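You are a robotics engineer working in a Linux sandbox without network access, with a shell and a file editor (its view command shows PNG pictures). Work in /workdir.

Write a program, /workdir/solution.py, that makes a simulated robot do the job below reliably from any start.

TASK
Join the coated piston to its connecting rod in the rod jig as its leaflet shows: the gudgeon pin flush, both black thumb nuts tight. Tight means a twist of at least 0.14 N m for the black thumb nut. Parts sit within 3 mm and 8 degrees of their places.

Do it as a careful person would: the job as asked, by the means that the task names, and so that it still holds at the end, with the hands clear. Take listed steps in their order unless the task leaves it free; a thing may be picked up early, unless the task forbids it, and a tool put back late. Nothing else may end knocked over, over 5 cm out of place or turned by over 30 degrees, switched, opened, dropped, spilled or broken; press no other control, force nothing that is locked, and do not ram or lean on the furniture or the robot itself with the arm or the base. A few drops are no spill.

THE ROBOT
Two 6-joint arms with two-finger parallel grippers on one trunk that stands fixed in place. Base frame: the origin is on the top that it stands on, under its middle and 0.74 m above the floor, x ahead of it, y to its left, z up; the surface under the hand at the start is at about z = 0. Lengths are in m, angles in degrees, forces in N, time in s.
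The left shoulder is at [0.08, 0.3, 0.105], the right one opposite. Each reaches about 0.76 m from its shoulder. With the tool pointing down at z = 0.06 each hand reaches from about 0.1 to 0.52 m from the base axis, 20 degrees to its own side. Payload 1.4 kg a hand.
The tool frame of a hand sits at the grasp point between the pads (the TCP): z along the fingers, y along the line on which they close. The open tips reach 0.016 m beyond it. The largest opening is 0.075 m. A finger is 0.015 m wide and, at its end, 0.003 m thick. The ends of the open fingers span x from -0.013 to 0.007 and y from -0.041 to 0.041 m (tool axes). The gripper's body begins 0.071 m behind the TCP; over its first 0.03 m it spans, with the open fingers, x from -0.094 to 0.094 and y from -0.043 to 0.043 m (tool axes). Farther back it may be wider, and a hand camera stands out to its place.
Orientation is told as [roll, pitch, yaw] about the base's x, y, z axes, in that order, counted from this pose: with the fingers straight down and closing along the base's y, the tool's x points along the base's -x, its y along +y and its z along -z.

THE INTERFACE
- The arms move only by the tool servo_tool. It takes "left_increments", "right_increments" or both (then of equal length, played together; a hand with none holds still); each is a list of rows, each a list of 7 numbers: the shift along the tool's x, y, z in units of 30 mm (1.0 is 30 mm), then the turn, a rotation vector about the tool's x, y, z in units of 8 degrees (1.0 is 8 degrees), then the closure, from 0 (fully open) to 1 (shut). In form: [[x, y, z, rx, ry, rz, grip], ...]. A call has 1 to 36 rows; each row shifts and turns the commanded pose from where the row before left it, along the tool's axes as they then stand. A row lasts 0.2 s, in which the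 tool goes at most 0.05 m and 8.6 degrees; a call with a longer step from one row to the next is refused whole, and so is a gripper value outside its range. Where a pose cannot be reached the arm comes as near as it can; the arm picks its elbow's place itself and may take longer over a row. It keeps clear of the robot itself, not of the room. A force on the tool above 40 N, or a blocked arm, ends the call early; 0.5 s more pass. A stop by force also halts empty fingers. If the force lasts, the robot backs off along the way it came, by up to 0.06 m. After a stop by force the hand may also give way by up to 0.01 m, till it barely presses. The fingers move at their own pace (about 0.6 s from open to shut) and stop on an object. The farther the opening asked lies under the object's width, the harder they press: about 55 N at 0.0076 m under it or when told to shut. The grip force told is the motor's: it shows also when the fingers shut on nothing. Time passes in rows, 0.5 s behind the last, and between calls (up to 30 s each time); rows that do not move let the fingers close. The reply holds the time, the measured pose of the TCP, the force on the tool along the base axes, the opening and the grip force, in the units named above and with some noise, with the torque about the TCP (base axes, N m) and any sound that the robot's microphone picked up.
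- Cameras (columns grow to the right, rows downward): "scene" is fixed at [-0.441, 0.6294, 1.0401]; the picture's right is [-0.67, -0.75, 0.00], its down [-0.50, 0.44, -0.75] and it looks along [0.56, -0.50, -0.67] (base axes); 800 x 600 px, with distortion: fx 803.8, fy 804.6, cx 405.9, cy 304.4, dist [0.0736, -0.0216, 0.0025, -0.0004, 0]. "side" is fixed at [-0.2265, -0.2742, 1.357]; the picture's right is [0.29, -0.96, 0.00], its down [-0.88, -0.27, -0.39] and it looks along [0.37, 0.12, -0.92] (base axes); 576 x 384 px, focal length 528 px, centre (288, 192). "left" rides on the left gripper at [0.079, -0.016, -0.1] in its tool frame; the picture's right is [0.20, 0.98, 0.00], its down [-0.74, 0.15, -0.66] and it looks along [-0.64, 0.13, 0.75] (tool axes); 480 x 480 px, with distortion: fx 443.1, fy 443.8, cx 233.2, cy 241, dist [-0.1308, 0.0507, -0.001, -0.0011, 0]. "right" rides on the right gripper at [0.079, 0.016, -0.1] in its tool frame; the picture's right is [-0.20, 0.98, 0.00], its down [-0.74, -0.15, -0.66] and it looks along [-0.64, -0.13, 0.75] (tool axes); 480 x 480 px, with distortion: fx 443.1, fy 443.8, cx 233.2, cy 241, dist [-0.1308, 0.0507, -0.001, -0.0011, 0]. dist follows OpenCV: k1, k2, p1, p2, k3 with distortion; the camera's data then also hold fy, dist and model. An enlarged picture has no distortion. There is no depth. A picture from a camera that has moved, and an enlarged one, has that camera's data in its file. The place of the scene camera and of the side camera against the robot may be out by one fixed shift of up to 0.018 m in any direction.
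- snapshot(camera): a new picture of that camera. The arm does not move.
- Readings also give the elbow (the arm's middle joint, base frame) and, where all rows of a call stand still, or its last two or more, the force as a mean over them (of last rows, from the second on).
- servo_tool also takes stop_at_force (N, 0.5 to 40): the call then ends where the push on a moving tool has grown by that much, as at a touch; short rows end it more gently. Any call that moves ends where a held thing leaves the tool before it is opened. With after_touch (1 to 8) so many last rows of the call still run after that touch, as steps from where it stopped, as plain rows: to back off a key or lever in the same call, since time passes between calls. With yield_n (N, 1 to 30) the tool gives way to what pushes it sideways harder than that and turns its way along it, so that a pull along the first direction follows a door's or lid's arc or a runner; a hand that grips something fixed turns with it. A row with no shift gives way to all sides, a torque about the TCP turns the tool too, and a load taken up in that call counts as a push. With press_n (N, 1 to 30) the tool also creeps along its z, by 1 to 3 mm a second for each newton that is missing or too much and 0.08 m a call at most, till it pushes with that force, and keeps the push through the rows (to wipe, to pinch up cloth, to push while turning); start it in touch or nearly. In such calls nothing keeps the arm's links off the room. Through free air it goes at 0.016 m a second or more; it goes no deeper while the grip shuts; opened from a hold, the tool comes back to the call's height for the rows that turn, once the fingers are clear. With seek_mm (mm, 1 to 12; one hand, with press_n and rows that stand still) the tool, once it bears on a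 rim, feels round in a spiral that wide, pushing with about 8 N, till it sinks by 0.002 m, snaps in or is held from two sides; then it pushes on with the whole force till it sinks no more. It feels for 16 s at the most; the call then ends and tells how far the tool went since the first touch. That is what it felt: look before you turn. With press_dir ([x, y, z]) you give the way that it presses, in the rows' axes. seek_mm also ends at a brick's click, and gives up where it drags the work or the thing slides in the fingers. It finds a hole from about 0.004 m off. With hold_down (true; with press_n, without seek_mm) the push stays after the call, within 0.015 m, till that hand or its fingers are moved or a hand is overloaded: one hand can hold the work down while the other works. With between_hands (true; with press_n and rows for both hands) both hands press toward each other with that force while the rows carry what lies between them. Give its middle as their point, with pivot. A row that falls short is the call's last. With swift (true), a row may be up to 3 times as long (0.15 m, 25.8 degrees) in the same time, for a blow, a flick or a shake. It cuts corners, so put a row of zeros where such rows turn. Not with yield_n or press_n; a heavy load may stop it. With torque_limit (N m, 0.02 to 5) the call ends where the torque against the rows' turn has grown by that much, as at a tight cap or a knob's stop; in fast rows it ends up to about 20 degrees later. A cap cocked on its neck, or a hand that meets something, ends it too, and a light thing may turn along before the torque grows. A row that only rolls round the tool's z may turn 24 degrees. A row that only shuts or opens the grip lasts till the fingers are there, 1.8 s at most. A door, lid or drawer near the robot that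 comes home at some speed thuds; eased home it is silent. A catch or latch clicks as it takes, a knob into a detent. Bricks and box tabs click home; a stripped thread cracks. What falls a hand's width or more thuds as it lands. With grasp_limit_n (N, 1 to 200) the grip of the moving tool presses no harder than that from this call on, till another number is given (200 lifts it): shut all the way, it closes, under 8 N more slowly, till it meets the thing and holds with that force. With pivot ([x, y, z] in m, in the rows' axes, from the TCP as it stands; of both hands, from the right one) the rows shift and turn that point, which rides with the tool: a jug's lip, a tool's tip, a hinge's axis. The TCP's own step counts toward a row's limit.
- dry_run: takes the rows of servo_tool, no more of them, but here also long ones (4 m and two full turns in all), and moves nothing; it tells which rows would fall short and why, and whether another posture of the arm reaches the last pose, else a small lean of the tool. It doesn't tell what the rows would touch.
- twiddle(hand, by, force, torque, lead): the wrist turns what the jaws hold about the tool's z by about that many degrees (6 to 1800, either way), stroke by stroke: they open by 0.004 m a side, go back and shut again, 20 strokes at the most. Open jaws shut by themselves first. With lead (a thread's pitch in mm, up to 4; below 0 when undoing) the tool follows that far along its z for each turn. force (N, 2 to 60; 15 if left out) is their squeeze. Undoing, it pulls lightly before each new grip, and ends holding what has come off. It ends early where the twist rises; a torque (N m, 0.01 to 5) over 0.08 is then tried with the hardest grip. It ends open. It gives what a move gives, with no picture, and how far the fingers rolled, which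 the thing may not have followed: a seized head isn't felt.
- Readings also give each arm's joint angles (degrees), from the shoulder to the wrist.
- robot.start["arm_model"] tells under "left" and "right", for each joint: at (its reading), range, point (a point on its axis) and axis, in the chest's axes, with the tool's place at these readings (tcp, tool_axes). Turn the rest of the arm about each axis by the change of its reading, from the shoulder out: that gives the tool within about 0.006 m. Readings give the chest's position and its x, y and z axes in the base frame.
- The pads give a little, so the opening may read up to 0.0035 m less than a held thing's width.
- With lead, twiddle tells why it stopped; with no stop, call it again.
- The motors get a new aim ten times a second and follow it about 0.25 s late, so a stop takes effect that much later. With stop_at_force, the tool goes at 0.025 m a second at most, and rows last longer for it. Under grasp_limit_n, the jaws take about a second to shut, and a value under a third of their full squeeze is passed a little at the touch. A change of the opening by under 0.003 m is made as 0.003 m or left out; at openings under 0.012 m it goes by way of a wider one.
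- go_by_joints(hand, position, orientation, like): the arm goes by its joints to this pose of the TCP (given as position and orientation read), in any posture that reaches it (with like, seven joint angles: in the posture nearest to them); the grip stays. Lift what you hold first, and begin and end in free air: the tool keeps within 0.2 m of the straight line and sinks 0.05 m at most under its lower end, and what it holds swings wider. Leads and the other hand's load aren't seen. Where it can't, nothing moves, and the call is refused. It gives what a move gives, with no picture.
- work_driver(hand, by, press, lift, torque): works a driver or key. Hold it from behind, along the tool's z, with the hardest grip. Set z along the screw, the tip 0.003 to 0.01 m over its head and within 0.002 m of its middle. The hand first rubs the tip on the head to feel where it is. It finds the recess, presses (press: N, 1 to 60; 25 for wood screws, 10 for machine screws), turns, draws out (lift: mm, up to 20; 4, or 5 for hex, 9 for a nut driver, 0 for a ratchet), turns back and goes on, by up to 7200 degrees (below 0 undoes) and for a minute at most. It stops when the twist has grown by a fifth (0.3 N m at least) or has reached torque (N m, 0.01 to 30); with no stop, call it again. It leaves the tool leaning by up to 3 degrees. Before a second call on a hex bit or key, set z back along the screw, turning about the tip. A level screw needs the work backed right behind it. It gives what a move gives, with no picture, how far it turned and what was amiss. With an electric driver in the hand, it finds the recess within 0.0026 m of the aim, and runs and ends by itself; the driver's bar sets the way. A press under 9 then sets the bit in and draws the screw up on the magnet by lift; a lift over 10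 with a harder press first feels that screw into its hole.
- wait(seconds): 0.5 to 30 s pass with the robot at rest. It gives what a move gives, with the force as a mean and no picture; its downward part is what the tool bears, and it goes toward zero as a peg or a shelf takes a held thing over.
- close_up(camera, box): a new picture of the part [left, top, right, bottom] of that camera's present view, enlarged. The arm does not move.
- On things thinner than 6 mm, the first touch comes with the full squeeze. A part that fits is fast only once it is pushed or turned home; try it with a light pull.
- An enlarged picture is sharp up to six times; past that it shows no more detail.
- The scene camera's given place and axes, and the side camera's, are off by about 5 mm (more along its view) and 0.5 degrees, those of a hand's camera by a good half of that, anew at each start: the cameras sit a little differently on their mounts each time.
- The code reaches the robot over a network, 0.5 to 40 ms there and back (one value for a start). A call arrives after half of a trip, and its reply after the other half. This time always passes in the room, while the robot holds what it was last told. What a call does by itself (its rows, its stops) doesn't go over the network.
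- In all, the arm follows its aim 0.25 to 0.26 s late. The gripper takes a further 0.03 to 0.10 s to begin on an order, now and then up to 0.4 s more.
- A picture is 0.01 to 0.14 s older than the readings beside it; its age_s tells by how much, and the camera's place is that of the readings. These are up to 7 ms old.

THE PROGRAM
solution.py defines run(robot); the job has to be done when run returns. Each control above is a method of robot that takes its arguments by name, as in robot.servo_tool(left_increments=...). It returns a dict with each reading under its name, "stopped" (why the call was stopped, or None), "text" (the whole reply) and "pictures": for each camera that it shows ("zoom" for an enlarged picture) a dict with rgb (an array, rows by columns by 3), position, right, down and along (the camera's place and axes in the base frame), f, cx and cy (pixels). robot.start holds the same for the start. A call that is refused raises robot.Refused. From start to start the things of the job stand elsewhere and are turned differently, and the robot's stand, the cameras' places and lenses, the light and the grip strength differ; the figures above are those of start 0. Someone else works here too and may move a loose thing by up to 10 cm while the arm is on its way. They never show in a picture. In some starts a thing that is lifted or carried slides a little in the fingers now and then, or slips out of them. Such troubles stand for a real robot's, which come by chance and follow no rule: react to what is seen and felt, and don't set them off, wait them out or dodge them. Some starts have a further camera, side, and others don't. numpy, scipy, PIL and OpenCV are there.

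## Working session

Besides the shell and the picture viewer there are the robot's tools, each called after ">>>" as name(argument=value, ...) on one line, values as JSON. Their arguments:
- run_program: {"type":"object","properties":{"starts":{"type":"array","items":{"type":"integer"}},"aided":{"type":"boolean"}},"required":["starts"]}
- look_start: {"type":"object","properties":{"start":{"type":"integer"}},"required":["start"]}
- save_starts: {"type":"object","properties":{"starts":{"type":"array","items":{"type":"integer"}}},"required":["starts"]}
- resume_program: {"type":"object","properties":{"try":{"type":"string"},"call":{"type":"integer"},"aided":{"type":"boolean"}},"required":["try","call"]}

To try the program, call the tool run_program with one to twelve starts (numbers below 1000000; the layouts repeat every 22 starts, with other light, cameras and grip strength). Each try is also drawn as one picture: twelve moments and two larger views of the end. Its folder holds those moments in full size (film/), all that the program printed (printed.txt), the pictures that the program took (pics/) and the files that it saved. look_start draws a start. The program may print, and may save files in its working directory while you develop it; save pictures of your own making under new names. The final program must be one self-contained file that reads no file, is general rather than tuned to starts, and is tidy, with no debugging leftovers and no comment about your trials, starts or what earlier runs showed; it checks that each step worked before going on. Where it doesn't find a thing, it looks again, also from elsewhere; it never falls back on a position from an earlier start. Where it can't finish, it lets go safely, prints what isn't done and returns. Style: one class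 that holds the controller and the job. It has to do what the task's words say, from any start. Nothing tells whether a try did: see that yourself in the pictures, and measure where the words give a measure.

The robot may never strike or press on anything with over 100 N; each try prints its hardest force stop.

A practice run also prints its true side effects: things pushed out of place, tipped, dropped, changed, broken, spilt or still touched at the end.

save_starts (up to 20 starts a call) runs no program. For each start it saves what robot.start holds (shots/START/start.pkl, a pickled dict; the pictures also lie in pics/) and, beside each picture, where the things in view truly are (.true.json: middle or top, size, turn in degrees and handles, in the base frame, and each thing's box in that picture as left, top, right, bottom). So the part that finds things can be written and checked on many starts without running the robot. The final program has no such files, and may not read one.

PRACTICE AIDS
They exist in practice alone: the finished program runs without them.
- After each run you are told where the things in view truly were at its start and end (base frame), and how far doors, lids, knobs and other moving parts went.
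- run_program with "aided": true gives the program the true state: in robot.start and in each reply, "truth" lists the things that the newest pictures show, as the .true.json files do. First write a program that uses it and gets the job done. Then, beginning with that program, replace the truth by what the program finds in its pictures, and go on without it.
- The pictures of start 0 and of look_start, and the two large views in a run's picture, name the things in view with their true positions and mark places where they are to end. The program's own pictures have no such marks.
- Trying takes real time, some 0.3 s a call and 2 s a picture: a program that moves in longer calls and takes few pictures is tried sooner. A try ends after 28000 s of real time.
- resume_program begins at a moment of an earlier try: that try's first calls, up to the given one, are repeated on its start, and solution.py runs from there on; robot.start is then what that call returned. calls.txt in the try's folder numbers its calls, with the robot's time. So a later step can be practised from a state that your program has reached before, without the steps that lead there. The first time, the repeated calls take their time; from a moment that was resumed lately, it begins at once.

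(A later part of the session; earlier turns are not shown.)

>>> run_program(starts=[44,45,47,48,49,51,52,53,54,55,78,80])

```text
start 44: the program ran to its end; ended at 2326 s after 1460 calls; force stops 0; side effects: none; picture: runs/034_start44/film.png
truly, at the start (base frame, m): 
truly, at the end (base frame, m): crown guard middle [0.345, -0.11, 0.016], turned 83.0 degrees; coated piston middle [0.345, -0.11, 0.034], turned 179.0 degrees; connecting rod middle [0.345, -0.11, 0.086], turned -179.0 degrees; gudgeon pin middle [0.345, -0.111, 0.04], turned 180.0 degrees; bearing shell middle [0.346, -0.11, 0.103], turned -179.0 degrees; shell keeper middle [0.346, -0.11, 0.112], turned -179.0 degrees; bearing shell middle [0.346, -0.11, 0.123], turned 1.0 degrees; rod cap middle [0.345, -0.11, 0.125], turned -179.0 degrees; black thumb nut middle [0.374, -0.11, 0.139], turned 157.0 degrees; black thumb nut middle [0.318, -0.11, 0.14], turned 49.0 degrees; wide bright piston middle [0.327, 0.285, 0.023], turned 10.0 degrees; narrow bright piston middle [0.245, 0.285, 0.02], turned -20.0 degrees; narrow bright piston middle [0.327, 0.38, 0.02], turned -130.0 degrees; wide bright piston middle [0.245, 0.38, 0.023], turned -65.0 degrees; ribbed parts rest middle [0.271, -0.338, 0.005], turned -87.0 degrees; steel piston pin middle [0.322, -0.58, 0.167], turned 0.0 degrees
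At the lower shell: the shell is not where it was.
The piston is on its rod: the pin is flush and both nuts are tight.
cpu 412

start 45: the program ran to its end; ended at 2233 s after 1466 calls; force stops 1, the hardest at 40 N; side effects: none; picture: runs/034_start45/film.png
truly, at the start (base frame, m): 
truly, at the end (base frame, m): crown guard middle [0.295, -0.06, 0.016], turned -137.0 degrees; coated piston middle [0.295, -0.06, 0.034], turned 0.0 degrees; connecting rod middle [0.295, -0.061, 0.086], turned -180.0 degrees; gudgeon pin middle [0.296, -0.06, 0.04], turned 0.0 degrees; bearing shell middle [0.294, -0.061, 0.103], turned 0.0 degrees; shell keeper middle [0.294, -0.062, 0.112], turned 180.0 degrees; bearing shell middle [0.294, -0.061, 0.123], turned 180.0 degrees; rod cap middle [0.294, -0.061, 0.125], turned 180.0 degrees; black thumb nut middle [0.322, -0.061, 0.14], turned -151.0 degrees; black thumb nut middle [0.266, -0.061, 0.139], turned 128.0 degrees; wide bright piston middle [0.277, 0.335, 0.023], turned 10.0 degrees; steel piston pin middle [0.272, -0.53, 0.167], turned 0.0 degrees; steel piston pin middle [0.346, -0.53, 0.167], turned 0.0 degrees; narrow bright piston middle [0.195, 0.335, 0.02], turned -20.0 degrees; narrow bright piston middle [0.277, 0.43, 0.02], turned -130.0 degrees; ribbed parts rest middle [0.215, -0.26, 0.005], turned -90.0 degrees
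At the lower shell: the shell is not where it was.
The piston is on its rod: the pin is flush and both nuts are tight.
cpu 396

start 47: the program ran to its end; ended at 1515 s after 821 calls; force stops 0; side effects: none; picture: runs/034_start47/film.png
truly, at the start (base frame, m): 
truly, at the end (base frame, m): 
At the rod: the rod is not in the hand.
At the gudgeon pin: a pin was not found.
At the gudgeon pin: a pin was not found.
At the gudgeon pin: a pin was not found.
At the gudgeon pin: a pin was not found.
At the gudgeon pin: no way was found to take the gudgeon pin.
At the gudgeon pin: no way was found to take the gudgeon pin.
At the gudgeon pin: no way was found to take the gudgeon pin.
At the gudgeon pin: no way was found to take the gudgeon pin.
At the gudgeon pin: no way was found to take the gudgeon pin.
Not done: gudgeon pin, lower shell, journal, upper shell, cap, near nut, far nut.
cpu 332

start 48: the program ran to its end; ended at 2281 s after 1495 calls; force stops 0; side effects: none; picture: runs/034_start48/film.png
truly, at the start (base frame, m): 
truly, at the end (base frame, m): crown guard middle [0.295, -0.06, 0.016], turned -86.0 degrees; coated piston middle [0.295, -0.06, 0.034], turned 0.0 degrees; connecting rod middle [0.296, -0.06, 0.086], turned -180.0 degrees; gudgeon pin middle [0.296, -0.06, 0.04], turned 0.0 degrees; bearing shell middle [0.296, -0.06, 0.103], turned 0.0 degrees; shell keeper middle [0.296, -0.06, 0.112], turned 0.0 degrees; bearing shell middle [0.296, -0.06, 0.123], turned 179.0 degrees; rod cap middle [0.295, -0.06, 0.125], turned 0.0 degrees; black thumb nut middle [0.324, -0.06, 0.14], turned -142.0 degrees; black thumb nut middle [0.268, -0.06, 0.14], turned 177.0 degrees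; wide bright piston middle [0.277, 0.335, 0.023], turned 10.0 degrees; steel piston pin middle [0.272, -0.53, 0.167], turned 0.0 degrees; steel piston pin middle [0.346, -0.53, 0.167], turned 0.0 degrees; ribbed parts rest middle [0.215, -0.26, 0.005], turned -90.0 degrees; narrow bright piston middle [0.277, 0.43, 0.02], turned -130.0 degrees; grey pin tray middle [0.29, -0.55, 0.143], turned 0.0 degrees
The piston is on its rod: the pin is flush and both nuts are tight.
cpu 394

start 49: the program ran to its end; ended at 2599 s after 1764 calls; force stops 0; side effects: none; picture: runs/034_start49/film.png
truly, at the start (base frame, m): 
truly, at the end (base frame, m): crown guard middle [0.345, -0.21, 0.016], turned -121.0 degrees; coated piston middle [0.345, -0.21, 0.034], turned 0.0 degrees; connecting rod middle [0.346, -0.21, 0.086], turned -180.0 degrees; gudgeon pin middle [0.345, -0.21, 0.04], turned -180.0 degrees; bearing shell middle [0.346, -0.21, 0.103], turned -180.0 degrees; shell keeper middle [0.346, -0.211, 0.112], turned -180.0 degrees; bearing shell middle [0.346, -0.211, 0.123], turned 0.0 degrees; rod cap middle [0.345, -0.211, 0.125], turned -180.0 degrees; black thumb nut middle [0.374, -0.21, 0.139], turned -107.0 degrees; black thumb nut middle [0.318, -0.21, 0.14], turned -77.0 degrees; narrow bright piston middle [0.327, 0.28, 0.02], turned -130.0 degrees; wide bright piston middle [0.245, 0.28, 0.023], turned -65.0 degrees; wide bright piston middle [0.327, 0.185, 0.023], turned 10.0 degrees; narrow bright piston middle [0.245, 0.185, 0.02], turned -20.0 degrees; ribbed parts rest middle [0.265, -0.41, 0.005], turned -90.0 degrees; marking pallet middle [0.345, 0.46, 0.045], turned -90.0 degrees
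The piston is on its rod: the pin is flush and both nuts are tight.
cpu 440

start 51: the program ran to its end; ended at 2307 s after 1507 calls; force stops 0; side effects: none; picture: runs/034_start51/film.png
truly, at the start (base frame, m): 
truly, at the end (base frame, m): crown guard middle [0.295, -0.06, 0.016], turned -3.0 degrees; coated piston middle [0.295, -0.06, 0.034], turned -1.0 degrees; connecting rod middle [0.295, -0.061, 0.086], turned 180.0 degrees; gudgeon pin middle [0.295, -0.061, 0.04], turned 179.0 degrees; bearing shell middle [0.294, -0.06, 0.103], turned 0.0 degrees; shell keeper middle [0.294, -0.061, 0.112], turned -180.0 degrees; bearing shell middle [0.294, -0.061, 0.123], turned 180.0 degrees; rod cap middle [0.293, -0.061, 0.125], turned -180.0 degrees; black thumb nut middle [0.266, -0.06, 0.139], turned 94.0 degrees; black thumb nut middle [0.322, -0.061, 0.14], turned 44.0 degrees; wide bright piston middle [0.277, 0.335, 0.023], turned 10.0 degrees; steel piston pin middle [0.346, -0.53, 0.167], turned 0.0 degrees; steel piston pin middle [0.272, -0.53, 0.167], turned 0.0 degrees; narrow bright piston middle [0.195, 0.335, 0.02], turned -20.0 degrees; narrow bright piston middle [0.277, 0.43, 0.02], turned -130.0 degrees; ribbed parts rest middle [0.215, -0.26, 0.005], turned -90.0 degrees
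The piston is on its rod: the pin is flush and both nuts are tight.
cpu 397

start 52: the program ran to its end; ended at 2709 s after 1620 calls; force stops 0; side effects: none; picture: runs/034_start52/film.png
truly, at the start (base frame, m): 
truly, at the end (base frame, m): crown guard middle [0.295, -0.06, 0.016], turned 149.0 degrees; coated piston middle [0.295, -0.059, 0.034], turned -1.0 degrees; connecting rod middle [0.295, -0.059, 0.086], turned 180.0 degrees; gudgeon pin middle [0.295, -0.059, 0.04], turned -1.0 degrees; bearing shell middle [0.295, -0.06, 0.103], turned 0.0 degrees; shell keeper middle [0.296, -0.06, 0.112], turned -180.0 degrees; bearing shell middle [0.296, -0.06, 0.123], turned -180.0 degrees; rod cap middle [0.296, -0.06, 0.125], turned 179.0 degrees; black thumb nut middle [0.324, -0.06, 0.139], turned -38.0 degrees; black thumb nut middle [0.268, -0.06, 0.14], turned -139.0 degrees; wide bright piston middle [0.277, 0.335, 0.023], turned 10.0 degrees; steel piston pin middle [0.272, -0.53, 0.167], turned 0.0 degrees; steel piston pin middle [0.346, -0.53, 0.167], turned 0.0 degrees; narrow bright piston middle [0.195, 0.335, 0.02], turned -20.0 degrees; grey pin tray middle [0.29, -0.55, 0.143], turned 0.0 degrees; ribbed parts rest middle [0.218, -0.243, 0.005], turned -90.0 degrees
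At the cup: the cup is not where it was.
At the gudgeon pin: the pin is not where it was.
At the gudgeon pin: the hand was held up on its way to the pin.
The piston is on its rod: the pin is flush and both nuts are tight.
cpu 558

start 53: the program ran to its end; ended at 2598 s after 1732 calls; force stops 0; side effects: none; picture: runs/034_start53/film.png
truly, at the start (base frame, m): 
truly, at the end (base frame, m): crown guard middle [0.345, -0.11, 0.016], turned -67.0 degrees; coated piston middle [0.345, -0.11, 0.034], turned 180.0 degrees; connecting rod middle [0.345, -0.11, 0.086], turned -179.0 degrees; gudgeon pin middle [0.345, -0.11, 0.04], turned 0.0 degrees; bearing shell middle [0.345, -0.11, 0.103], turned 1.0 degrees; shell keeper middle [0.345, -0.11, 0.112], turned -179.0 degrees; bearing shell middle [0.345, -0.11, 0.123], turned -179.0 degrees; rod cap middle [0.345, -0.11, 0.125], turned 1.0 degrees; black thumb nut middle [0.317, -0.11, 0.14], turned 62.0 degrees; black thumb nut middle [0.373, -0.11, 0.14], turned 50.0 degrees; wide bright piston middle [0.327, 0.285, 0.023], turned 10.0 degrees; narrow bright piston middle [0.245, 0.285, 0.02], turned -20.0 degrees; wide bright piston middle [0.245, 0.38, 0.023], turned -65.0 degrees; narrow bright piston middle [0.327, 0.38, 0.02], turned -130.0 degrees; ribbed parts rest middle [0.265, -0.31, 0.005], turned -90.0 degrees; steel piston pin middle [0.322, -0.58, 0.167], turned 0.0 degrees
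At the lower shell: the shell is not in the hand.
At the lower shell: the shell is not in the hand.
At the lower shell: the shell is not where it was.
The piston is on its rod: the pin is flush and both nuts are tight.
cpu 415

start 54: the program ran to its end; ended at 2249 s after 1485 calls; force stops 0; side effects: none; picture: runs/034_start54/film.png
truly, at the start (base frame, m): 
truly, at the end (base frame, m): crown guard middle [0.295, -0.06, 0.016], turned -161.0 degrees; coated piston middle [0.296, -0.06, 0.034], turned 0.0 degrees; connecting rod middle [0.295, -0.06, 0.086], turned 180.0 degrees; gudgeon pin middle [0.296, -0.061, 0.04], turned -180.0 degrees; bearing shell middle [0.294, -0.06, 0.103], turned -1.0 degrees; shell keeper middle [0.294, -0.06, 0.112], turned 179.0 degrees; bearing shell middle [0.293, -0.06, 0.123], turned 179.0 degrees; rod cap middle [0.293, -0.06, 0.125], turned 179.0 degrees; black thumb nut middle [0.266, -0.06, 0.139], turned -3.0 degrees; black thumb nut middle [0.322, -0.06, 0.14], turned 145.0 degrees; wide bright piston middle [0.277, 0.335, 0.023], turned 10.0 degrees; steel piston pin middle [0.346, -0.53, 0.167], turned 0.0 degrees; steel piston pin middle [0.272, -0.53, 0.167], turned 0.0 degrees; narrow bright piston middle [0.195, 0.335, 0.02], turned -20.0 degrees; narrow bright piston middle [0.277, 0.43, 0.02], turned -130.0 degrees; grey pin tray middle [0.29, -0.55, 0.143], turned 0.0 degrees
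At the cap: the cap is not in the hand.
The piston is on its rod: the pin is flush and both nuts are tight.
cpu 415

start 55: the program ran to its end; ended at 2625 s after 1686 calls; force stops 0; side effects: none; picture: runs/034_start55/film.png
truly, at the start (base frame, m): 
truly, at the end (base frame, m): crown guard middle [0.296, -0.06, 0.015], turned 75.0 degrees; coated piston middle [0.295, -0.06, 0.033], turned 180.0 degrees; connecting rod middle [0.294, -0.06, 0.086], turned 180.0 degrees; gudgeon pin middle [0.295, -0.06, 0.04], turned 0.0 degrees; bearing shell middle [0.294, -0.06, 0.103], turned 0.0 degrees; shell keeper middle [0.294, -0.061, 0.112], turned 0.0 degrees; bearing shell middle [0.294, -0.06, 0.123], turned 180.0 degrees; rod cap middle [0.294, -0.06, 0.125], turned 179.0 degrees; black thumb nut middle [0.266, -0.06, 0.139], turned 118.0 degrees; black thumb nut middle [0.322, -0.06, 0.14], turned -27.0 degrees; wide bright piston middle [0.277, 0.335, 0.023], turned 10.0 degrees; steel piston pin middle [0.272, -0.53, 0.167], turned 0.0 degrees; steel piston pin middle [0.346, -0.53, 0.167], turned 0.0 degrees; narrow bright piston middle [0.195, 0.335, 0.02], turned -20.0 degrees; ribbed parts rest middle [0.215, -0.26, 0.005], turned -90.0 degrees; grey pin tray middle [0.29, -0.55, 0.143], turned 0.0 degrees
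At the gudgeon pin: the gudgeon pin has jammed.
At the gudgeon pin: the pin has slid in the fingers.
The piston is on its rod: the pin is flush and both nuts are tight.
cpu 554

start 78: the program ran to its end; ended at 2265 s after 1386 calls; force stops 0; side effects: none; picture: runs/034_start78/film.png
truly, at the start (base frame, m): 
truly, at the end (base frame, m): crown guard middle [0.295, -0.16, 0.016], turned -14.0 degrees; coated piston middle [0.295, -0.16, 0.034], turned -180.0 degrees; connecting rod middle [0.295, -0.16, 0.086], turned -179.0 degrees; gudgeon pin middle [0.295, -0.161, 0.04], turned 180.0 degrees; bearing shell middle [0.296, -0.16, 0.103], turned 1.0 degrees; shell keeper middle [0.296, -0.161, 0.112], turned -179.0 degrees; bearing shell middle [0.295, -0.161, 0.123], turned -179.0 degrees; rod cap middle [0.295, -0.16, 0.125], turned -180.0 degrees; black thumb nut middle [0.324, -0.16, 0.139], turned 69.0 degrees; black thumb nut middle [0.268, -0.16, 0.14], turned -167.0 degrees; narrow bright piston middle [0.277, 0.33, 0.02], turned -130.0 degrees; wide bright piston middle [0.277, 0.235, 0.023], turned 10.0 degrees; wide bright piston middle [0.195, 0.33, 0.023], turned -65.0 degrees; narrow bright piston middle [0.195, 0.235, 0.02], turned -20.0 degrees; mask plate middle [0.407, 0.272, 0.013], turned -90.0 degrees; ribbed parts rest middle [0.215, -0.36, 0.005], turned -90.0 degrees
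At the cup: the hand was held up on its way to the cup.
At the far nut: the nut is not where it was.
The piston is on its rod: the pin is flush and both nuts are tight.
cpu 415

start 80: the program ran to its end; ended at 2361 s after 1517 calls; force stops 0; side effects: none; picture: runs/034_start80/film.png
truly, at the start (base frame, m): 
truly, at the end (base frame, m): crown guard middle [0.345, -0.11, 0.016], turned -23.0 degrees; coated piston middle [0.345, -0.11, 0.034], turned -1.0 degrees; connecting rod middle [0.345, -0.11, 0.086], turned -180.0 degrees; gudgeon pin middle [0.345, -0.11, 0.04], turned -1.0 degrees; bearing shell middle [0.345, -0.111, 0.103], turned -180.0 degrees; shell keeper middle [0.346, -0.111, 0.112], turned 0.0 degrees; bearing shell middle [0.346, -0.111, 0.123], turned -180.0 degrees; rod cap middle [0.345, -0.111, 0.125], turned 0.0 degrees; black thumb nut middle [0.318, -0.11, 0.14], turned -35.0 degrees; black thumb nut middle [0.374, -0.11, 0.14], turned -139.0 degrees; wide bright piston middle [0.327, 0.285, 0.023], turned 10.0 degrees; narrow bright piston middle [0.245, 0.285, 0.02], turned -20.0 degrees; narrow bright piston middle [0.327, 0.38, 0.02], turned -130.0 degrees; wide bright piston middle [0.245, 0.38, 0.023], turned -65.0 degrees; ribbed parts rest middle [0.265, -0.31, 0.005], turned -90.0 degrees; steel piston pin middle [0.322, -0.58, 0.167], turned 0.0 degrees
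The piston is on its rod: the pin is flush and both nuts are tight.
cpu 544
```

```bash
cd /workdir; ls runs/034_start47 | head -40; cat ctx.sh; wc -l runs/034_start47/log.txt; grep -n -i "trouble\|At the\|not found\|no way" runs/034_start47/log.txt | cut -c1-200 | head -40
```

```text
calls.txt
ck_cup.pkl
ck_gudgeon_pin.pkl
ck_piston.pkl
ck_rod.pkl
ck_survey.pkl
film
film.png
log.txt
pics
printed.txt
pulses.pkl
solution.py
v
#!/bin/bash
# ctx.sh RUN START PATTERN NTH BEFORE AFTER
f=runs/$(printf %03d $1)_start$2/log.txt
n=$(grep -n -E "$3" $f | sed -n "${4}p" | cut -d: -f1)
sed -n "$((n-$5)),$((n+$6))p" $f | grep -v "^     " | sed -E "s/ (${DROP:-cup|xxx}) [0-9]+\/[0-9]+ [0-9.]+//g" | cut -c1-${W:-170}
310 runs/034_start47/log.txt
159:TROUBLE the rod is not in the hand
266:TROUBLE a pin was not found
271:TROUBLE a pin was not found
275:TROUBLE a pin was not found
278:TROUBLE a pin was not found
285:TROUBLE no way was found to take the gudgeon pin
290:TROUBLE no way was found to take the gudgeon pin
295:TROUBLE no way was found to take the gudgeon pin
300:TROUBLE no way was found to take the gudgeon pin
305:TROUBLE no way was found to take the gudgeon pin
```

View /workdir/runs/034_start47/film.png

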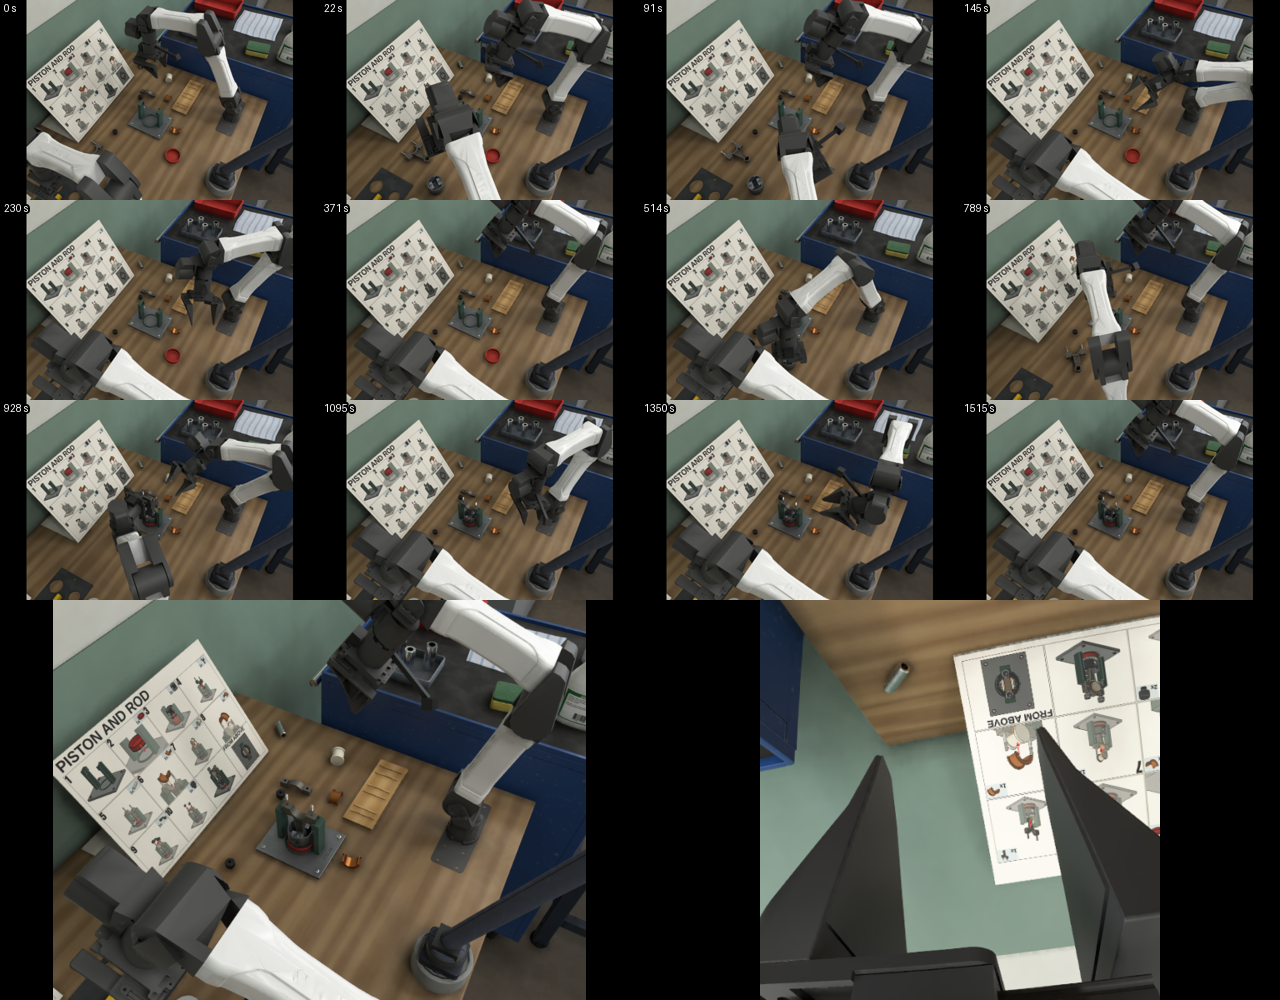

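```bash
cd /workdir && sed -n 1,62p runs/034_start47/log.txt | cut -c1-210; echo ...; sed -n 252,310p runs/034_start47/log.txt | cut -c1-210
```

```text
  ident shell True 0.5 #9 score 0.76 shown 1.00 colour 0.84 around 0.00 [ 224.55 -117.6    19.37]
  ident shell True 0.5 #10 score 0.62 shown 1.00 colour 0.92 around 0.00 [ 331.17 -258.35   -1.39]
  ident spool True 0.5 #11 score 0.72 shown 0.89 colour 0.82 around 0.00 [ 380.77 -364.46   14.88]
  ident cap True 0.5 #12 score 0.57 shown 1.00 colour 0.58 around 0.03 [ 425.34 -242.83   -2.41]
  ident nut True 0.5 #16 score 0.75 shown 1.00 colour 0.68 around 0.03 [436.47   2.29  -1.27]
  ident piston True 0.5 #18 score 0.52 shown 1.00 colour 0.99 around 0.00 [303.32 188.71   0.01]
  ident rod True 0.5 #19 score 0.55 shown 1.00 colour 0.82 around 0.00 [394.22 115.99   5.98]
  ident cup True 0.5 #21 score 0.68 shown 1.00 colour 0.95 around 0.00 [179.73  -9.94  -1.38]
  ident nut True 0.5 #26 score 0.79 shown 1.00 colour 0.76 around 0.05 [ 441.85 -200.87   -1.44]
missing ['pin'] ['furniture', 'leaflet', 'tray'] False
CHECKPOINT survey call 165 t 358.6 cpu 32
 open_up cup right 10.2 room 2.0 8s
PICK cup cup right 17.0 at [179.29  -9.65   0.2 ] tilts [14, 15] tcp [-2.77  0.   22.34] z [ 0.26  0.   -0.97] x [-0.97  0.   -0.26] way [0. 0. 1.] cpu 44
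  grip right 68.0 -> 68.1 0.0
  #55 r   cup 70/511 6.8
  settle True 0 0.5 -> [ 0.06  0.47 -0.09 |-0.12 -0.16 -0.16] F [-1.0, -1.4, -0.8]
  #56 r   cup 72/506 1.4
  settle True 2 4.3 -> [-0.17 -0.56 -0.23 | 0.11 -0.09 -0.01] F [0.1, -1.8, 0.3]
  #57 r   cup 71/492 1.2
  settle True 0 0.7 -> [-0.27 -0.59  0.13 | 0.14 -0.02 -0.01] F [0.1, -1.8, 0.3]
  settle True 0 0.7 -> [-0.27 -0.59  0.13 | 0.14 -0.02 -0.01] F [0.1, -1.8, 0.3]
  grip right 0.0 -> 56.2 11.6
  #58 r   jig 63/109 3.4 cup 71/471 0.5
  #59 r [ 2.41 -2.24 104.30 | 0.23 -0.34 -0.50]  jig 76/456 2.0 cup 73/469 0.2
  bearings #60 l True  jig 62/736 1.1 
 watcher True az 75 el 25 d 290
  #61 r [ 2.56 -2.06 104.53 | 0.28 -0.38 -0.60]  jig 75/455 0.0 cup 72/468 0.1
  #62 l [ 2.20 -1.98 104.75 | 0.24 -0.39 -0.48]  jig 62/261 1.5 cup 66/150 4.9
  #63 r [-2.05  0.71 74.00 | 0.01 -0.00  0.40]  jig 75/707 0.9 cup 69/418 0.1
  #64 l [-2.51  0.73 74.30 |-0.37  0.16  0.32]  jig 63/591 0.3 cup 57/256 2.0
  #65 r [-0.03  1.18 44.45 | 0.08 -0.04  0.19]  jig 73/922 0.7 cup 67/256 1.1
  #66 l [-0.22  1.22 44.39 | 0.27  0.12  0.34]  jig 64/1007 0.5 cup 58/249 0.6
  #67 r [ 0.35  1.48 17.80 | 0.20  0.10  0.20]  jig 72/911 0.7 cup 66/159 1.0
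  #68 l [ 0.56  1.42 17.86 |-0.00  0.04  0.08]  jig 63/905 0.5 cup 65/252 3.8
  #69 r [ 0.04  1.03 10.94 | 0.13  0.03  0.09]  jig 77/771 0.5 cup 70/152 0.1
  #70 l [ 0.15  1.03 10.74 | 0.15  0.01  0.06]  jig 61/840 0.5 cup 61/254 0.5
  settle True 1 3.7 -> [ 0.45 -0.15 -0.70 | 0.23 -0.41 -0.04] F [0.5, 1.3, -0.4]
  #71 r [-0.26  0.17  7.83 |-0.27  0.42  0.03]  jig 77/759 0.2 cup 72/146 0.2
  #72 l [-0.24  0.16  7.77 |-0.38  0.49  0.03]  jig 61/824 0.1 cup 60/253 0.2
  bearings #73 l True  jig 61/587 2.0 
 watcher True az 85 el 18 d 277
  #74 r [-0.19  0.09  7.80 |-0.38  0.45  0.05]  jig 74/491 0.1 cup 71/145 0.1
  #75 l [-0.28  0.14  8.01 |-0.17  0.24  0.07]  jig 68/898 0.3 cup 62/238 0.8
 thread jig 2.7
  settle True 3 3.8 -> [ 0.06 -0.11 -0.23 | 0.49 -0.37  2.10] F [1.4, 0.3, 0.5]
  #76 r [ 0.04 -0.48  4.53 |-0.52  0.33 -2.18]  jig 74/761 0.6 cup 71/158 0.2
  #77 l [ 0.15 -0.48  4.38 |-0.44  0.28 -2.30]  jig 67/892 0.1 cup 62/247 0.6
  settle True 2 1.3 -> [-0.02  0.27 -0.06 | 0.23 -0.38  2.55] F [0.7, 0.6, 0.7]
  #78 r [-0.19  0.25  4.37 |-0.22  0.39 -2.53]  jig 73/758 0.5 cup 71/168 0.1
  #79 l [-0.29  0.27  4.41 |-0.20  0.32 -2.46]  jig 65/888 0.1 cup 61/246 0.2
  settle True 4 4.3 -> [-0.03 -0.17  0.26 | 0.57 -0.66  2.47] F [0.8, 2.6, 0.0]
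  #80 r   jig 73/745 0.3 cup 68/137 0.7
  #81 l   jig 65/886 0.1 cup 56/174 0.6
 through
  grip right 64.0 -> 64.4 0.1
  #82 l   jig 66/897 0.1 cup 60/326 0.4
  #83 r   jig 66/875 0.9 cup 71/178 0.6
  #84 l   jig 66/901 0.0 cup 59/324 0.1
  #85 r   jig 66/871 0.0 cup 71/173 0.4
STEP cup True t 437.5 
     cup         [ 0.53  0.05 -0.17 |-0.02 -0.00 -0.06]
CHECKPOINT cup call 227 t 437.5 cpu 53
...
  settle True 3 3.9 -> [-0.49 -0.01  0.44 |-0.80 -0.56  1.01] F [1.1, 0.4, -2.2]
  #212 l [ 0.31  0.23  0.50 | 0.95  0.55 -0.84]  jig 63/468 0.5 rod 59/525 0.2
  #213 r [ 0.46 -0.20  0.53 | 0.90  0.46 -0.95]  jig 68/596 0.0 cup 66/28 2.1 pis 62/181 0.6 rod 53/317 0.4
 through
  grip left 67.0 -> 67.3 0.1
  #214 l [ 0.96 -0.94  0.28 | 0.57  0.09 -0.88]  jig 59/212 1.7 rod 61/345 2.5
  #215 r [ 0.71 -0.45  0.23 | 0.24  0.40 -1.59]  jig 63/605 0.1 cup 65/23 1.3 pis 62/179 0.6 rod 54/366 1.6
  #216 l [ 0.71 -0.38  0.17 | 0.36  0.35 -1.58]  jig 58/206 0.1 rod 63/341 0.3
  #217 r [ 0.59 -0.36  0.19 | 0.29  0.47 -1.65]  jig 65/588 0.1 cup 62/27 0.8 pis 66/175 0.1 rod 53/374 0.2
STEP rod True t 1025.1 
     cup         [-0.18  0.18  0.05 |-0.06  0.02 -0.07]
     piston      [-0.35  1.31  0.02 |-0.01 -0.23  1.71]
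     rod         [ 0.22  0.92  0.21 | 0.27  0.24  0.06]
CHECKPOINT rod call 612 t 1025.1 cpu 143
TROUBLE a pin was not found
REGROUP gudgeon pin
  ident pin False 0.5 #227 score 0.24 shown 1.00 colour 0.93 around 0.55 [542.2  -26.43  11.22]
  ident pin False 0.5 #231 score 0.42 shown 0.87 colour 0.10 around 0.01 [ 265.04 -125.61  -28.27]
regrouped; missing ['pin']
TROUBLE a pin was not found
REGROUP gudgeon pin
  ident pin False 0.5 #251 score 0.35 shown 1.00 colour 0.91 around 0.84 [568.85  92.47  -5.03]
regrouped; missing ['pin']
TROUBLE a pin was not found
REGROUP gudgeon pin
regrouped; missing ['pin']
TROUBLE a pin was not found
REGROUP gudgeon pin
  ident pin False 0.5 #279 score 0.38 shown 1.00 colour 0.97 around 0.57 [546.43  28.27   2.63]
  ident pin True 0.5 #280 score 0.50 shown 0.91 colour 0.89 around 0.44 [578.53 116.52  37.86]
regrouped; missing []
 open_up pin right 12.9 room 2.0 23s
 open_up pin None room 0.7 3s
TROUBLE no way was found to take the gudgeon pin
REGROUP gudgeon pin
regrouped; missing []
 open_up pin right 12.9 room 2.0 23s
 open_up pin None room 0.7 3s
TROUBLE no way was found to take the gudgeon pin
REGROUP gudgeon pin
regrouped; missing []
 open_up pin right 12.9 room 2.0 23s
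 open_up pin None room 0.7 3s
TROUBLE no way was found to take the gudgeon pin
REGROUP gudgeon pin
regrouped; missing []
 open_up pin right 12.9 room 2.0 23s
 open_up pin None room 0.7 3s
TROUBLE no way was found to take the gudgeon pin
REGROUP gudgeon pin
regrouped; missing []
 open_up pin right 12.9 room 2.0 23s
 open_up pin None room 0.7 3s
TROUBLE no way was found to take the gudgeon pin
STEP gudgeon pin False t 1515.3 
     cup         [-0.18  0.18  0.05 |-0.06  0.02 -0.07]
     piston      [-0.35  1.31  0.02 |-0.01 -0.23  1.71]
     rod         [ 0.21  0.92  0.20 | 0.28  0.24  0.06]
CHECKPOINT gudgeon pin call 821 t 1515.3 cpu 332
```

```bash
cd /workdir && cat src/h_parts.py
```

```text
    # ------------------------------------------------------------ finding the parts

    def prepare(self, view):
        """Adds to a view its colours, and marks the pixels that show known things."""
        view.screens = view.screens + [(POSTS, self.jig.pose)] + self.things(self.jig)
        view.colours = colour_maps(view, self.wood[view.camera])
        view.known = silhouette(view, view.screens + [self.room['furniture'], self.room['leaflet']], 3)
        plate = silhouette(view, [(JIG, self.jig.pose)], 2) & ~view.known
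        if plate.any():
            lines, scale = np.zeros(plate.shape, np.uint8), pixels_per_metre(view, self.jig.pose[:3, 3])
            for spot in project(view, visible_edges(view, [(JIG, self.jig.pose)], [], 2)[0]):
                cv2.circle(lines, spot.round().astype(int), int(2 * MM * scale) + 1, 1, -1)
            differs = standing_out(view, scale) * (lines == 0)
            for colour in ('grey', 'black', 'white'):
                view.colours[colour][plate] *= differs[plate]
        for likeness in view.colours.values():
            likeness *= ~view.known

    def floors(self, shape, pose):
        """The heights that a part can rest on where it is: the table's, and the plate's or the tray's if it is over them."""
        floors = [0.0]
        for (support, place), height in (((JIG, self.jig.pose), PLATE), (self.room.get('tray', (TRAY, None)), TRAY_HEIGHT)):
            if place is not None:
                over = np.abs(carry(inverse(place) @ pose, shape.points)[:, :2]) < support.points[:, :2].max(0) + 3 * MM
                floors += [height * MM] * int(over.all(1).any())
        return floors

    def found(self, part, pose, eye):
        """Takes a pose for a loose part, slid along the line from an eye onto what it rests on."""
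        floors, lowest = self.floors(part.shape, pose), carry(pose, part.shape.points)[:, 2].min()
        part.pose = lowered(eye, part.shape, pose, min(floors, key=lambda floor: abs(floor - lowest)))
        self.unsettle(part, [4, 4, 0.7 if len(floors) == 1 else 3], [4, 4, 5], anew=True)

    def missing(self):
        return [part for part in self.parts if part.pose is None]

    def candidates(self, view, kind, quest):
        """Fits of a kind of part at those spots of the work area where a view shows its colour."""
        shape, fits = SHAPES[kind], []
        likeness = view.colours[KINDS[kind].colour] * silhouette(view, [(WORK_AREA, self.jig.pose)])
        for spot in blob_spots(view, likeness, shape.radius, shape.radius / 2, 5):
            fits.append(part_fit(view, kind, lying_poses(kind, quest.rests, spot), quest.slack, 0.7 * shape.radius, 2))
        return sorted((each for each in fits if each.shown > 0.6 and each.score > 0.3 and each.merit > 0.22),
                      key=lambda each: -each.merit)

    def identify(self, hand, part, quest, pose):
        """Enlarges a supposed part; tells whether it is that one. What only may be it is noted as a hunch."""
        middle = carry(pose, part.shape.middle)
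        view = self.picture(hand, middle, 2 * part.shape.radius + 0.03)
        self.prepare(view)
        best = part_fit(view, part.kind, [pose] + lying_poses(part.kind, quest.rests, middle), quest.slack, 0.012, 4)
        stands_out = best.colour > best.around + 0.25 or KINDS[part.kind].colour != 'white'
        if best.score < 0.33 or best.shown < 0.5 or best.colour < 0.3 or not stands_out:
            return False
        if best.score < quest.score or best.shown < quest.shown:
            self.note_hunch(hand, part, lowered(view.pose[:3, 3], part.shape, best.pose), view.pose[:3, 3])
            return False
        for kind in {other.kind for other in self.missing() if other.shape.radius > part.shape.radius}:
            rival = part_fit(view, kind, lying_poses(kind, KINDS[kind].rests, middle), KINDS[kind].slack, 0.025, 3)
            if rival.score > LEAST_SCORE and rival.colour > 0.3 and rival.merit > 0.8 * best.merit:
                if np.linalg.norm(carry(rival.pose, SHAPES[kind].middle) - middle) < 0.6 * SHAPES[kind].radius:
                    return False
        self.found(part, best.pose, view.pose[:3, 3])
        return True

    def note_hunch(self, hand, part, pose, eye):
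        hunch = Record(hand=hand, kind=part.kind, pose=pose, middle=carry(pose, part.shape.middle), eye=eye, fresh=True)
        if not any((each.hand, each.kind) == (hand, part.kind) and np.linalg.norm(each.middle - hunch.middle) < 0.02
                   for each in self.hunches):
            self.hunches.append(hunch)

    def clutter(self, hand, joints, hunch):
        """How much of a hunch a hand's camera would have mixed up with known things; its old side counts as all."""
        eye = (forward(self.arms[hand].base, joints) @ self.arms[hand].mount)[:3, 3]
        view = imagined_view(eye, hunch.middle, 0.2)
        mixed = silhouette(view, [(POSTS, self.jig.pose), *self.things(self.jig)], 8)
        old = angle_between(eye - hunch.middle, hunch.eye - hunch.middle) < 20
        return mixed[silhouette(view, [(SHAPES[hunch.kind], hunch.pose)])].mean() + old

    def follow_up(self, hand):
        """Looks again at a hand's hunches, each from another side."""
        for hunch in self.hunches:
            parts = [part for part in self.missing() if part.kind == hunch.kind]
            if parts and hunch.hand == hand and hunch.fresh:
                hunch.fresh, options = False, self.viewpoints(hand, hunch.middle, (0.2, 0.28), (50, 90))[:60]
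                if len(options) and self.travel(hand, min(options, key=lambda joints: self.clutter(hand, joints, hunch))):
                    self.take_bearings(hand)
                    self.identify(hand, parts[0], quest_for(hunch.kind, 'again'), hunch.pose)

    def examine(self, view, manner='usual'):
        """Finds those missing parts that a new view shows."""
        self.find_tray(view)
        self.prepare(view)
        for part in self.missing():
            quest = quest_for(part.kind, manner)
            likeliest = self.candidates(view, part.kind, quest)[:2]
            if any(self.identify(view.camera, part, quest, each.pose) for each in likeliest):
                self.place_view(view)
                self.prepare(view)

    def scan(self, hand, cells, manner):
        """Looks for the missing parts at some spots of the table; gives the spots that were not seen."""
        if self.missing() and len(cells):
            for view in self.scanning_views(hand, cells):
                cells = cells[~self.cells_shown(view, cells, view.screens)]
                self.examine(view, manner)
                if manner == 'thorough':
                    self.follow_up(hand)
                if not self.missing():
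                    break
        return cells

    def survey(self):
        """Finds the jig, learns both arms' errors from it and finds the parts."""
        self.find_jig()
        self.room['unseen'] = (WORK_AREA, self.jig.pose)
        cells = self.table_cells()
        for hand in HANDS:
            for view in self.calibrating_views(hand):
                cells = cells[~self.cells_shown(view, cells, view.screens)]
                self.examine(view)
            near = cells[:, 1] > (0.05 if hand == 'left' else -1)
            cells = np.r_[cells[~near], self.scan(hand, cells[near], 'usual')]
            self.park(hand)
        self.recover()

    def recover(self, spot=None):
        """Looks for the missing parts, in any turn that they can lie in: round a spot first, then all over the table."""
        self.room['unseen'] = (WORK_AREA, self.jig.pose)
        everywhere = self.table_cells()
        near = [] if spot is None else everywhere[np.linalg.norm((everywhere - spot)[:, :2], axis=1) < 0.125]
        for cells in (near, everywhere):
            for hand in HANDS if len(near) and spot[1] > 0.05 else HANDS[::-1]:
                if self.missing() and len(cells):
                    cells = self.scan(hand, cells, 'thorough')
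                    self.park(hand)
        del self.room['unseen'], self.hunches[:]
```

```bash
cd /workdir && cat src/g_look.py | sed -n 1,400p | grep -n "def " ; grep -n "def table_cells" -A75 src/g_look.py; grep -n "WORK_AREA" src/*.py | cut -c1-200
```

```text
4:    def find_mount(self, hand):
12:    def picture(self, camera, around=None, size=None):
30:    def place_view(self, view):
39:    def allot(self, spreads):
45:    def tool_effects(self, hand, point):
52:    def camera_effects(self, hand, point):
57:    def thing_effects(self, thing, point):
65:    def fade(self, slot, kept, spreads):
71:    def loosen(self):
81:    def jostle(self, part, kept):
87:    def unsettle(self, part, millimetres, degrees, axes=None, anew=False):
96:    def correct(self, change):
110:    def sight(self, view, thing):
127:        def seeming():
148:    def take_bearings(self, hand):
152:    def enlarge(self, hand, part, mates):
164:    def look_at(self, hand, part, mates=()):
169:    def jig_in(self, view):
181:    def find_jig(self):
202:    def leaflet_in(self, view, jig):
213:    def find_tray(self, view):
220:    def park(self, hand):
223:    def calibrating_views(self, hand, count=5):
243:    def cells_shown(self, view, cells, screens):
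253:    def scanning_views(self, hand, cells):
271:    def table_cells(self, apart=0.1):
271:    def table_cells(self, apart=0.1):
272-        """Spots of the table where a part may lie: not under the leaflet, and apart from the robot."""
273-        cells = carry(self.jig.pose, list(product(np.arange(-0.23, 0.27, 0.035), np.arange(-0.32, 0.32, 0.035), [0])))
274-        for centre in (ARM_BASE['left'], ARM_BASE['right'], np.eye(4)):
275-            cells = cells[np.linalg.norm(cells - centre[:3, 3], axis=1) > apart]
276-        leaflet, pose = self.room['leaflet']
277-        beyond = (carry(inverse(pose), cells)[:, :2] > leaflet.points[:, :2].min(0)).all(1)
278-        beyond &= carry(inverse(pose), cells)[:, 1] < leaflet.points[:, 1].max()
279-        return cells[(cells[:, 0] > 0.06) & ~beyond]
src/b_things.py:264:WORK_AREA = mesh(block(-280, 290, -345, 335, 0, 45))
src/h_parts.py:41:        likeness = view.colours[KINDS[kind].colour] * silhouette(view, [(WORK_AREA, self.jig.pose)])
src/h_parts.py:117:        self.room['unseen'] = (WORK_AREA, self.jig.pose)
src/h_parts.py:130:        self.room['unseen'] = (WORK_AREA, self.jig.pose)
```

```bash
cd /workdir && cat src/j_job.py; cat off.py | head -70; cat devtail.py | head -60
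```

```text
    def go_over(self, ways):
        """Looks again at a step that is done, and mends it if later work has disturbed it; tells whether it holds."""
        part = self.placed.pop(ways[0].name)
        self.jostle(part, 0.5)
        part.place = None
        self.inspect(part, ways[0].gates[-1])
        return self.do(ways)

    def let_go(self):
        for _ in range(ATTEMPTS):
            try:
                return self.empty_hands()
            except self.mishaps as trouble:
                print('In letting go: %s.' % trouble)

    def run(self):
        """Carries out the leaflet's steps in order, then goes over the first nut and the pin once more."""
        steps = {ways[0].name: ways for ways in STEPS}
        tasks = [(self.do, ways) for ways in STEPS] + [(self.go_over, steps[name]) for name in ('near nut', 'gudgeon pin')]
        try:
            self.survey()
            while tasks and tasks[0][0](tasks[0][1]):
                tasks.pop(0)
        except self.mishaps as trouble:
            print('Giving up: %s.' % trouble)
        self.let_go()
        left = ', '.join(dict.fromkeys(ways[0].name for _, ways in tasks))
        print('Not done: %s.' % left if left else 'The piston is on its rod: the pin is flush and both nuts are tight.')
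# offline access to a checkpoint: from off import *; j=ck(14,0,'survey')
import sys; sys.path.insert(0,'/workdir')
from solution import *
from showp import grid
import solution
solution.LOG=sys.stdout
def rundir(run,start): return glob.glob('/workdir/runs/%03d_start%d*'%(run,start))[0] if not glob.glob('/workdir/runs/%03d_start%d'%(run,start)) else '/workdir/runs/%03d_start%d'%(run,start)
def ck(run,start,name):
    d=UK(open(rundir(run,start)+'/ck_%s.pkl'%name,'rb')).load(); s=Dev.__new__(Dev); vars(s).update(d['job']); s.patch()
    for a in s.arms.values():
        if not hasattr(a,'sag'): a.sag=np.zeros(6); a.sides=np.zeros(6); a.breaks=np.array([BREAKS,BREAKS])
    return s
def getview(run,start,n):
    d=UK(open(rundir(run,start)+'/v/%03d.pkl'%n,'rb')).load(); v=Record(**d); v.rgb=cv2.imdecode(d['png'],1); v.tones=cv2.GaussianBlur(np.log(v.rgb.astype(np.float32)+25),(0,0),.8); v.responses={}; return v
def draw(v,plain=False,spacing=7):
    img=v.rgb.copy()
    if not plain:
        B=[(sh,v.pose@T) for k,r,s,sh,T in v.drawn]
        for (k,r,s,sh,T),b in zip(v.drawn,B):
            P,A=visible_edges(v,[b],[x for x in v.things if not(x[0] is sh and np.linalg.norm(x[1][:3,3]-b[1][:3,3])<.01 and angle_between(x[1][:3,2],b[1][:3,2])<90)],spacing)
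            for u,w in project(v,P): cv2.circle(img,(int(u*16),int(w*16)),12,(0,255,0) if r else (255,0,0),-1,cv2.LINE_AA,4)
    return img
if __name__=='__main__':
    a=sys.argv; plain='-p' in a; a=[x for x in a if x!='-p']; run,cols,size=map(int,a[1:4]); ims=[];lab=[]
    for x in a[4:]:
        st,ns=x.split(':')
        for n in ns.split(','): ims.append(draw(getview(run,int(st),int(n)),plain)); lab.append('%s:%s'%(st,n))
    grid(ims,cols,size,labels=lab)
import pickle,time,os,sys,traceback,io,glob,json
np.set_printoptions(precision=2,suppress=True,linewidth=180)
ALLMESH=[MAST,PALM,FINGERS[-1],FINGERS[1],*LINKS,*CAMERA_BODY.values(),JIG,*SHAPES.values(),POSTS,BASE_PLATE,LEAFLET,TRAY,FURNITURE,LEAFLET_ZONE,WORK_AREA,LEAFLET_ROOM]
MESHID={id(m):i for i,m in enumerate(ALLMESH)}
class PK(pickle.Pickler):
    def persistent_id(s,o): return MESHID.get(id(o))
class UK(pickle.Unpickler):
    def persistent_load(s,i): return ALLMESH[i]
class Proxy:
    def __init__(s,r,n=0): s.r=r; s.n=n; s.start=r.start; s.Refused=r.Refused; s.log=[]
    def __getattr__(s,k):
        f=getattr(s.r,k)
        def g(*a,**kw):
            s.n+=1; return f(*a,**kw)
        return g
LOG=None
def log(*a):
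    global LOG
    if LOG is None: LOG=open('log.txt','w',buffering=1)
    print(*a,file=LOG)
def fmt(t): return '['+' '.join('%5.2f'%x for x in t[:3]*1e3)+' |'+' '.join('%5.2f'%x for x in t[3:]/DEG)+']'
class Dev(PistonJob):
    npic=0; step=None; gate=None; pulses=[]; keep=True
    def picture(s,camera,around=None,size=None):
        s.flush(); v=super().picture(camera,around,size); Dev.npic+=1; v.n=Dev.npic; s.last=v; v.drawn=[]; return v
    def flush(s):
        v=getattr(s,'last',None)
        if v is None or not Dev.keep: return
        d=dict(png=cv2.imencode('.jpg',v.rgb,[1,97])[1],**{k:getattr(v,k) for k in('focal','centre','size','pose','camera','screens','drawn','n')},things=s.things() if s.jig.pose is not None else [])
        os.makedirs('v',exist_ok=True); PK(open('v/%03d.pkl'%v.n,'wb')).dump(d); s.last=None
    def sight(s,view,thing,*a):
        before=inverse(view.pose)@thing.pose; LAST.clear(); r=super().sight(view,thing,*a)
        if r is not None:
            f=max(LAST,key=lambda f:f.score); view.drawn.append((thing.kind,r,f.score,thing.shape,inverse(view.pose)@thing.pose if r else inverse(view.pose)@f.move@thing.pose))
            s.marks=getattr(s,'marks','')+' %s%s %.0f/%d %.1f'%('' if r else '!',thing.kind[:3]+'*'*(len(LAST)>1),f.score*100,f.count,np.linalg.norm(f.twist*FINE_WEIGHTS)*1e3)
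        return r
    def look_at(s,camera,part,others=()):
        s.marks=''; r=super().look_at(camera,part,others); t=''
        if s.step is not None and np.linalg.norm(part.pose[:3,3]-s.seat(s.step)[:3,3])<.12 and (part.pose[2,3]>.011):
            g=s.gate or s.step.gates[-1]; S=s.seat(s.step,0,g.mate); R=S[:3,:3]@s.step.place[:3,:3].T
            t=-gap_at(carry(part.pose,g.point),part.pose,S); t=fmt(np.r_[R.T@(carry(part.pose,g.point)-carry(S,g.point)),R.T@t[3:]])
        log('  #%d %s'%(Dev.npic,camera[0]),t,s.marks); return r
    def take_bearings(s,hand):
        m=getattr(s,'marks',''); s.marks=''; r=super().take_bearings(hand); log('  bearings #%d'%Dev.npic,hand[0],r,s.marks,'AFTER'+m if '!' in m else ''); s.marks=''; return r
    def settle(s,hand,goal,point,tol,*o,**k):
        n=s.robot.n; a=gap_at(point,s.tool(hand),goal); r=super().settle(hand,goal,point,tol,*o,**k)
        log('  settle',r,s.robot.n-n,'%.1f ->'%(np.linalg.norm(a*FINE_WEIGHTS)*1e3),fmt(gap_at(point,s.tool(hand),goal)),'F',s.readings[hand+'_force']); return r
    def play(s,hand,aims,**o):
        arm=s.arms[hand]; b=arm.read; c=arm.command; br=arm.breaks.copy(); r=super().play(hand,aims,**o)
        if not r and 'torque_limit' not in o: log('  STOPPED',hand,s.readings['stopped'],[k for k in s.readings if 'reach' in k])
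        Dev.pulses.append((hand,b,c,np.array(aims[-4:]),len(aims),arm.read,br,s.readings[hand+'_joint angles'],arm.load and arm.load.kind,s.readings[hand+'_force'],s.readings[hand+'_moment'])); return r
    def set_grip(s,hand,o,**k):
        super().set_grip(hand,o,**k); log('  grip',hand,'%.1f -> %.1f'%(o*1e3,s.arms[hand].opening*1e3),s.readings[hand+'_grasp_force'])
    def pick(s,p):
        s.step=getattr(p.stops[1],'step',None); s.gate=s.step and s.step.gates[0]
        log('PICK',p.part.kind,s.step.name if s.step else 'RELAY',p.hand,'%.1f'%p.rating,'at',p.part.pose[:3,3]*1e3,'tilts',[int(angle_between((st.pose@g)[:3,2],-EZ)) for st,g in zip(p.stops,p.tools)],'tcp',p.tools[1][:3,3]*1e3,'z',p.tools[1][:3,2],'x',p.tools[1][:3,0],'way',s.step and s.step.way,'cpu %.0f'%time.process_time()); return super().pick(p)
    def post_watcher(s,hand,tools,part,pose,gate):
        s.gate=gate; r=super().post_watcher(hand,tools,part,pose,gate); o=OTHER[hand]
        e=s.jig.pose[:3,:3].T@((s.tool(o)@s.arms[o].mount)[:3,3]-carry(pose,gate.point))
        log(' watcher',r,'az %.0f el %.0f d %.0f'%(np.degrees(np.arctan2(e[1],e[0])),np.degrees(np.arctan2(e[2],np.hypot(*e[:2]))),np.linalg.norm(e)*1e3)); return r
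```

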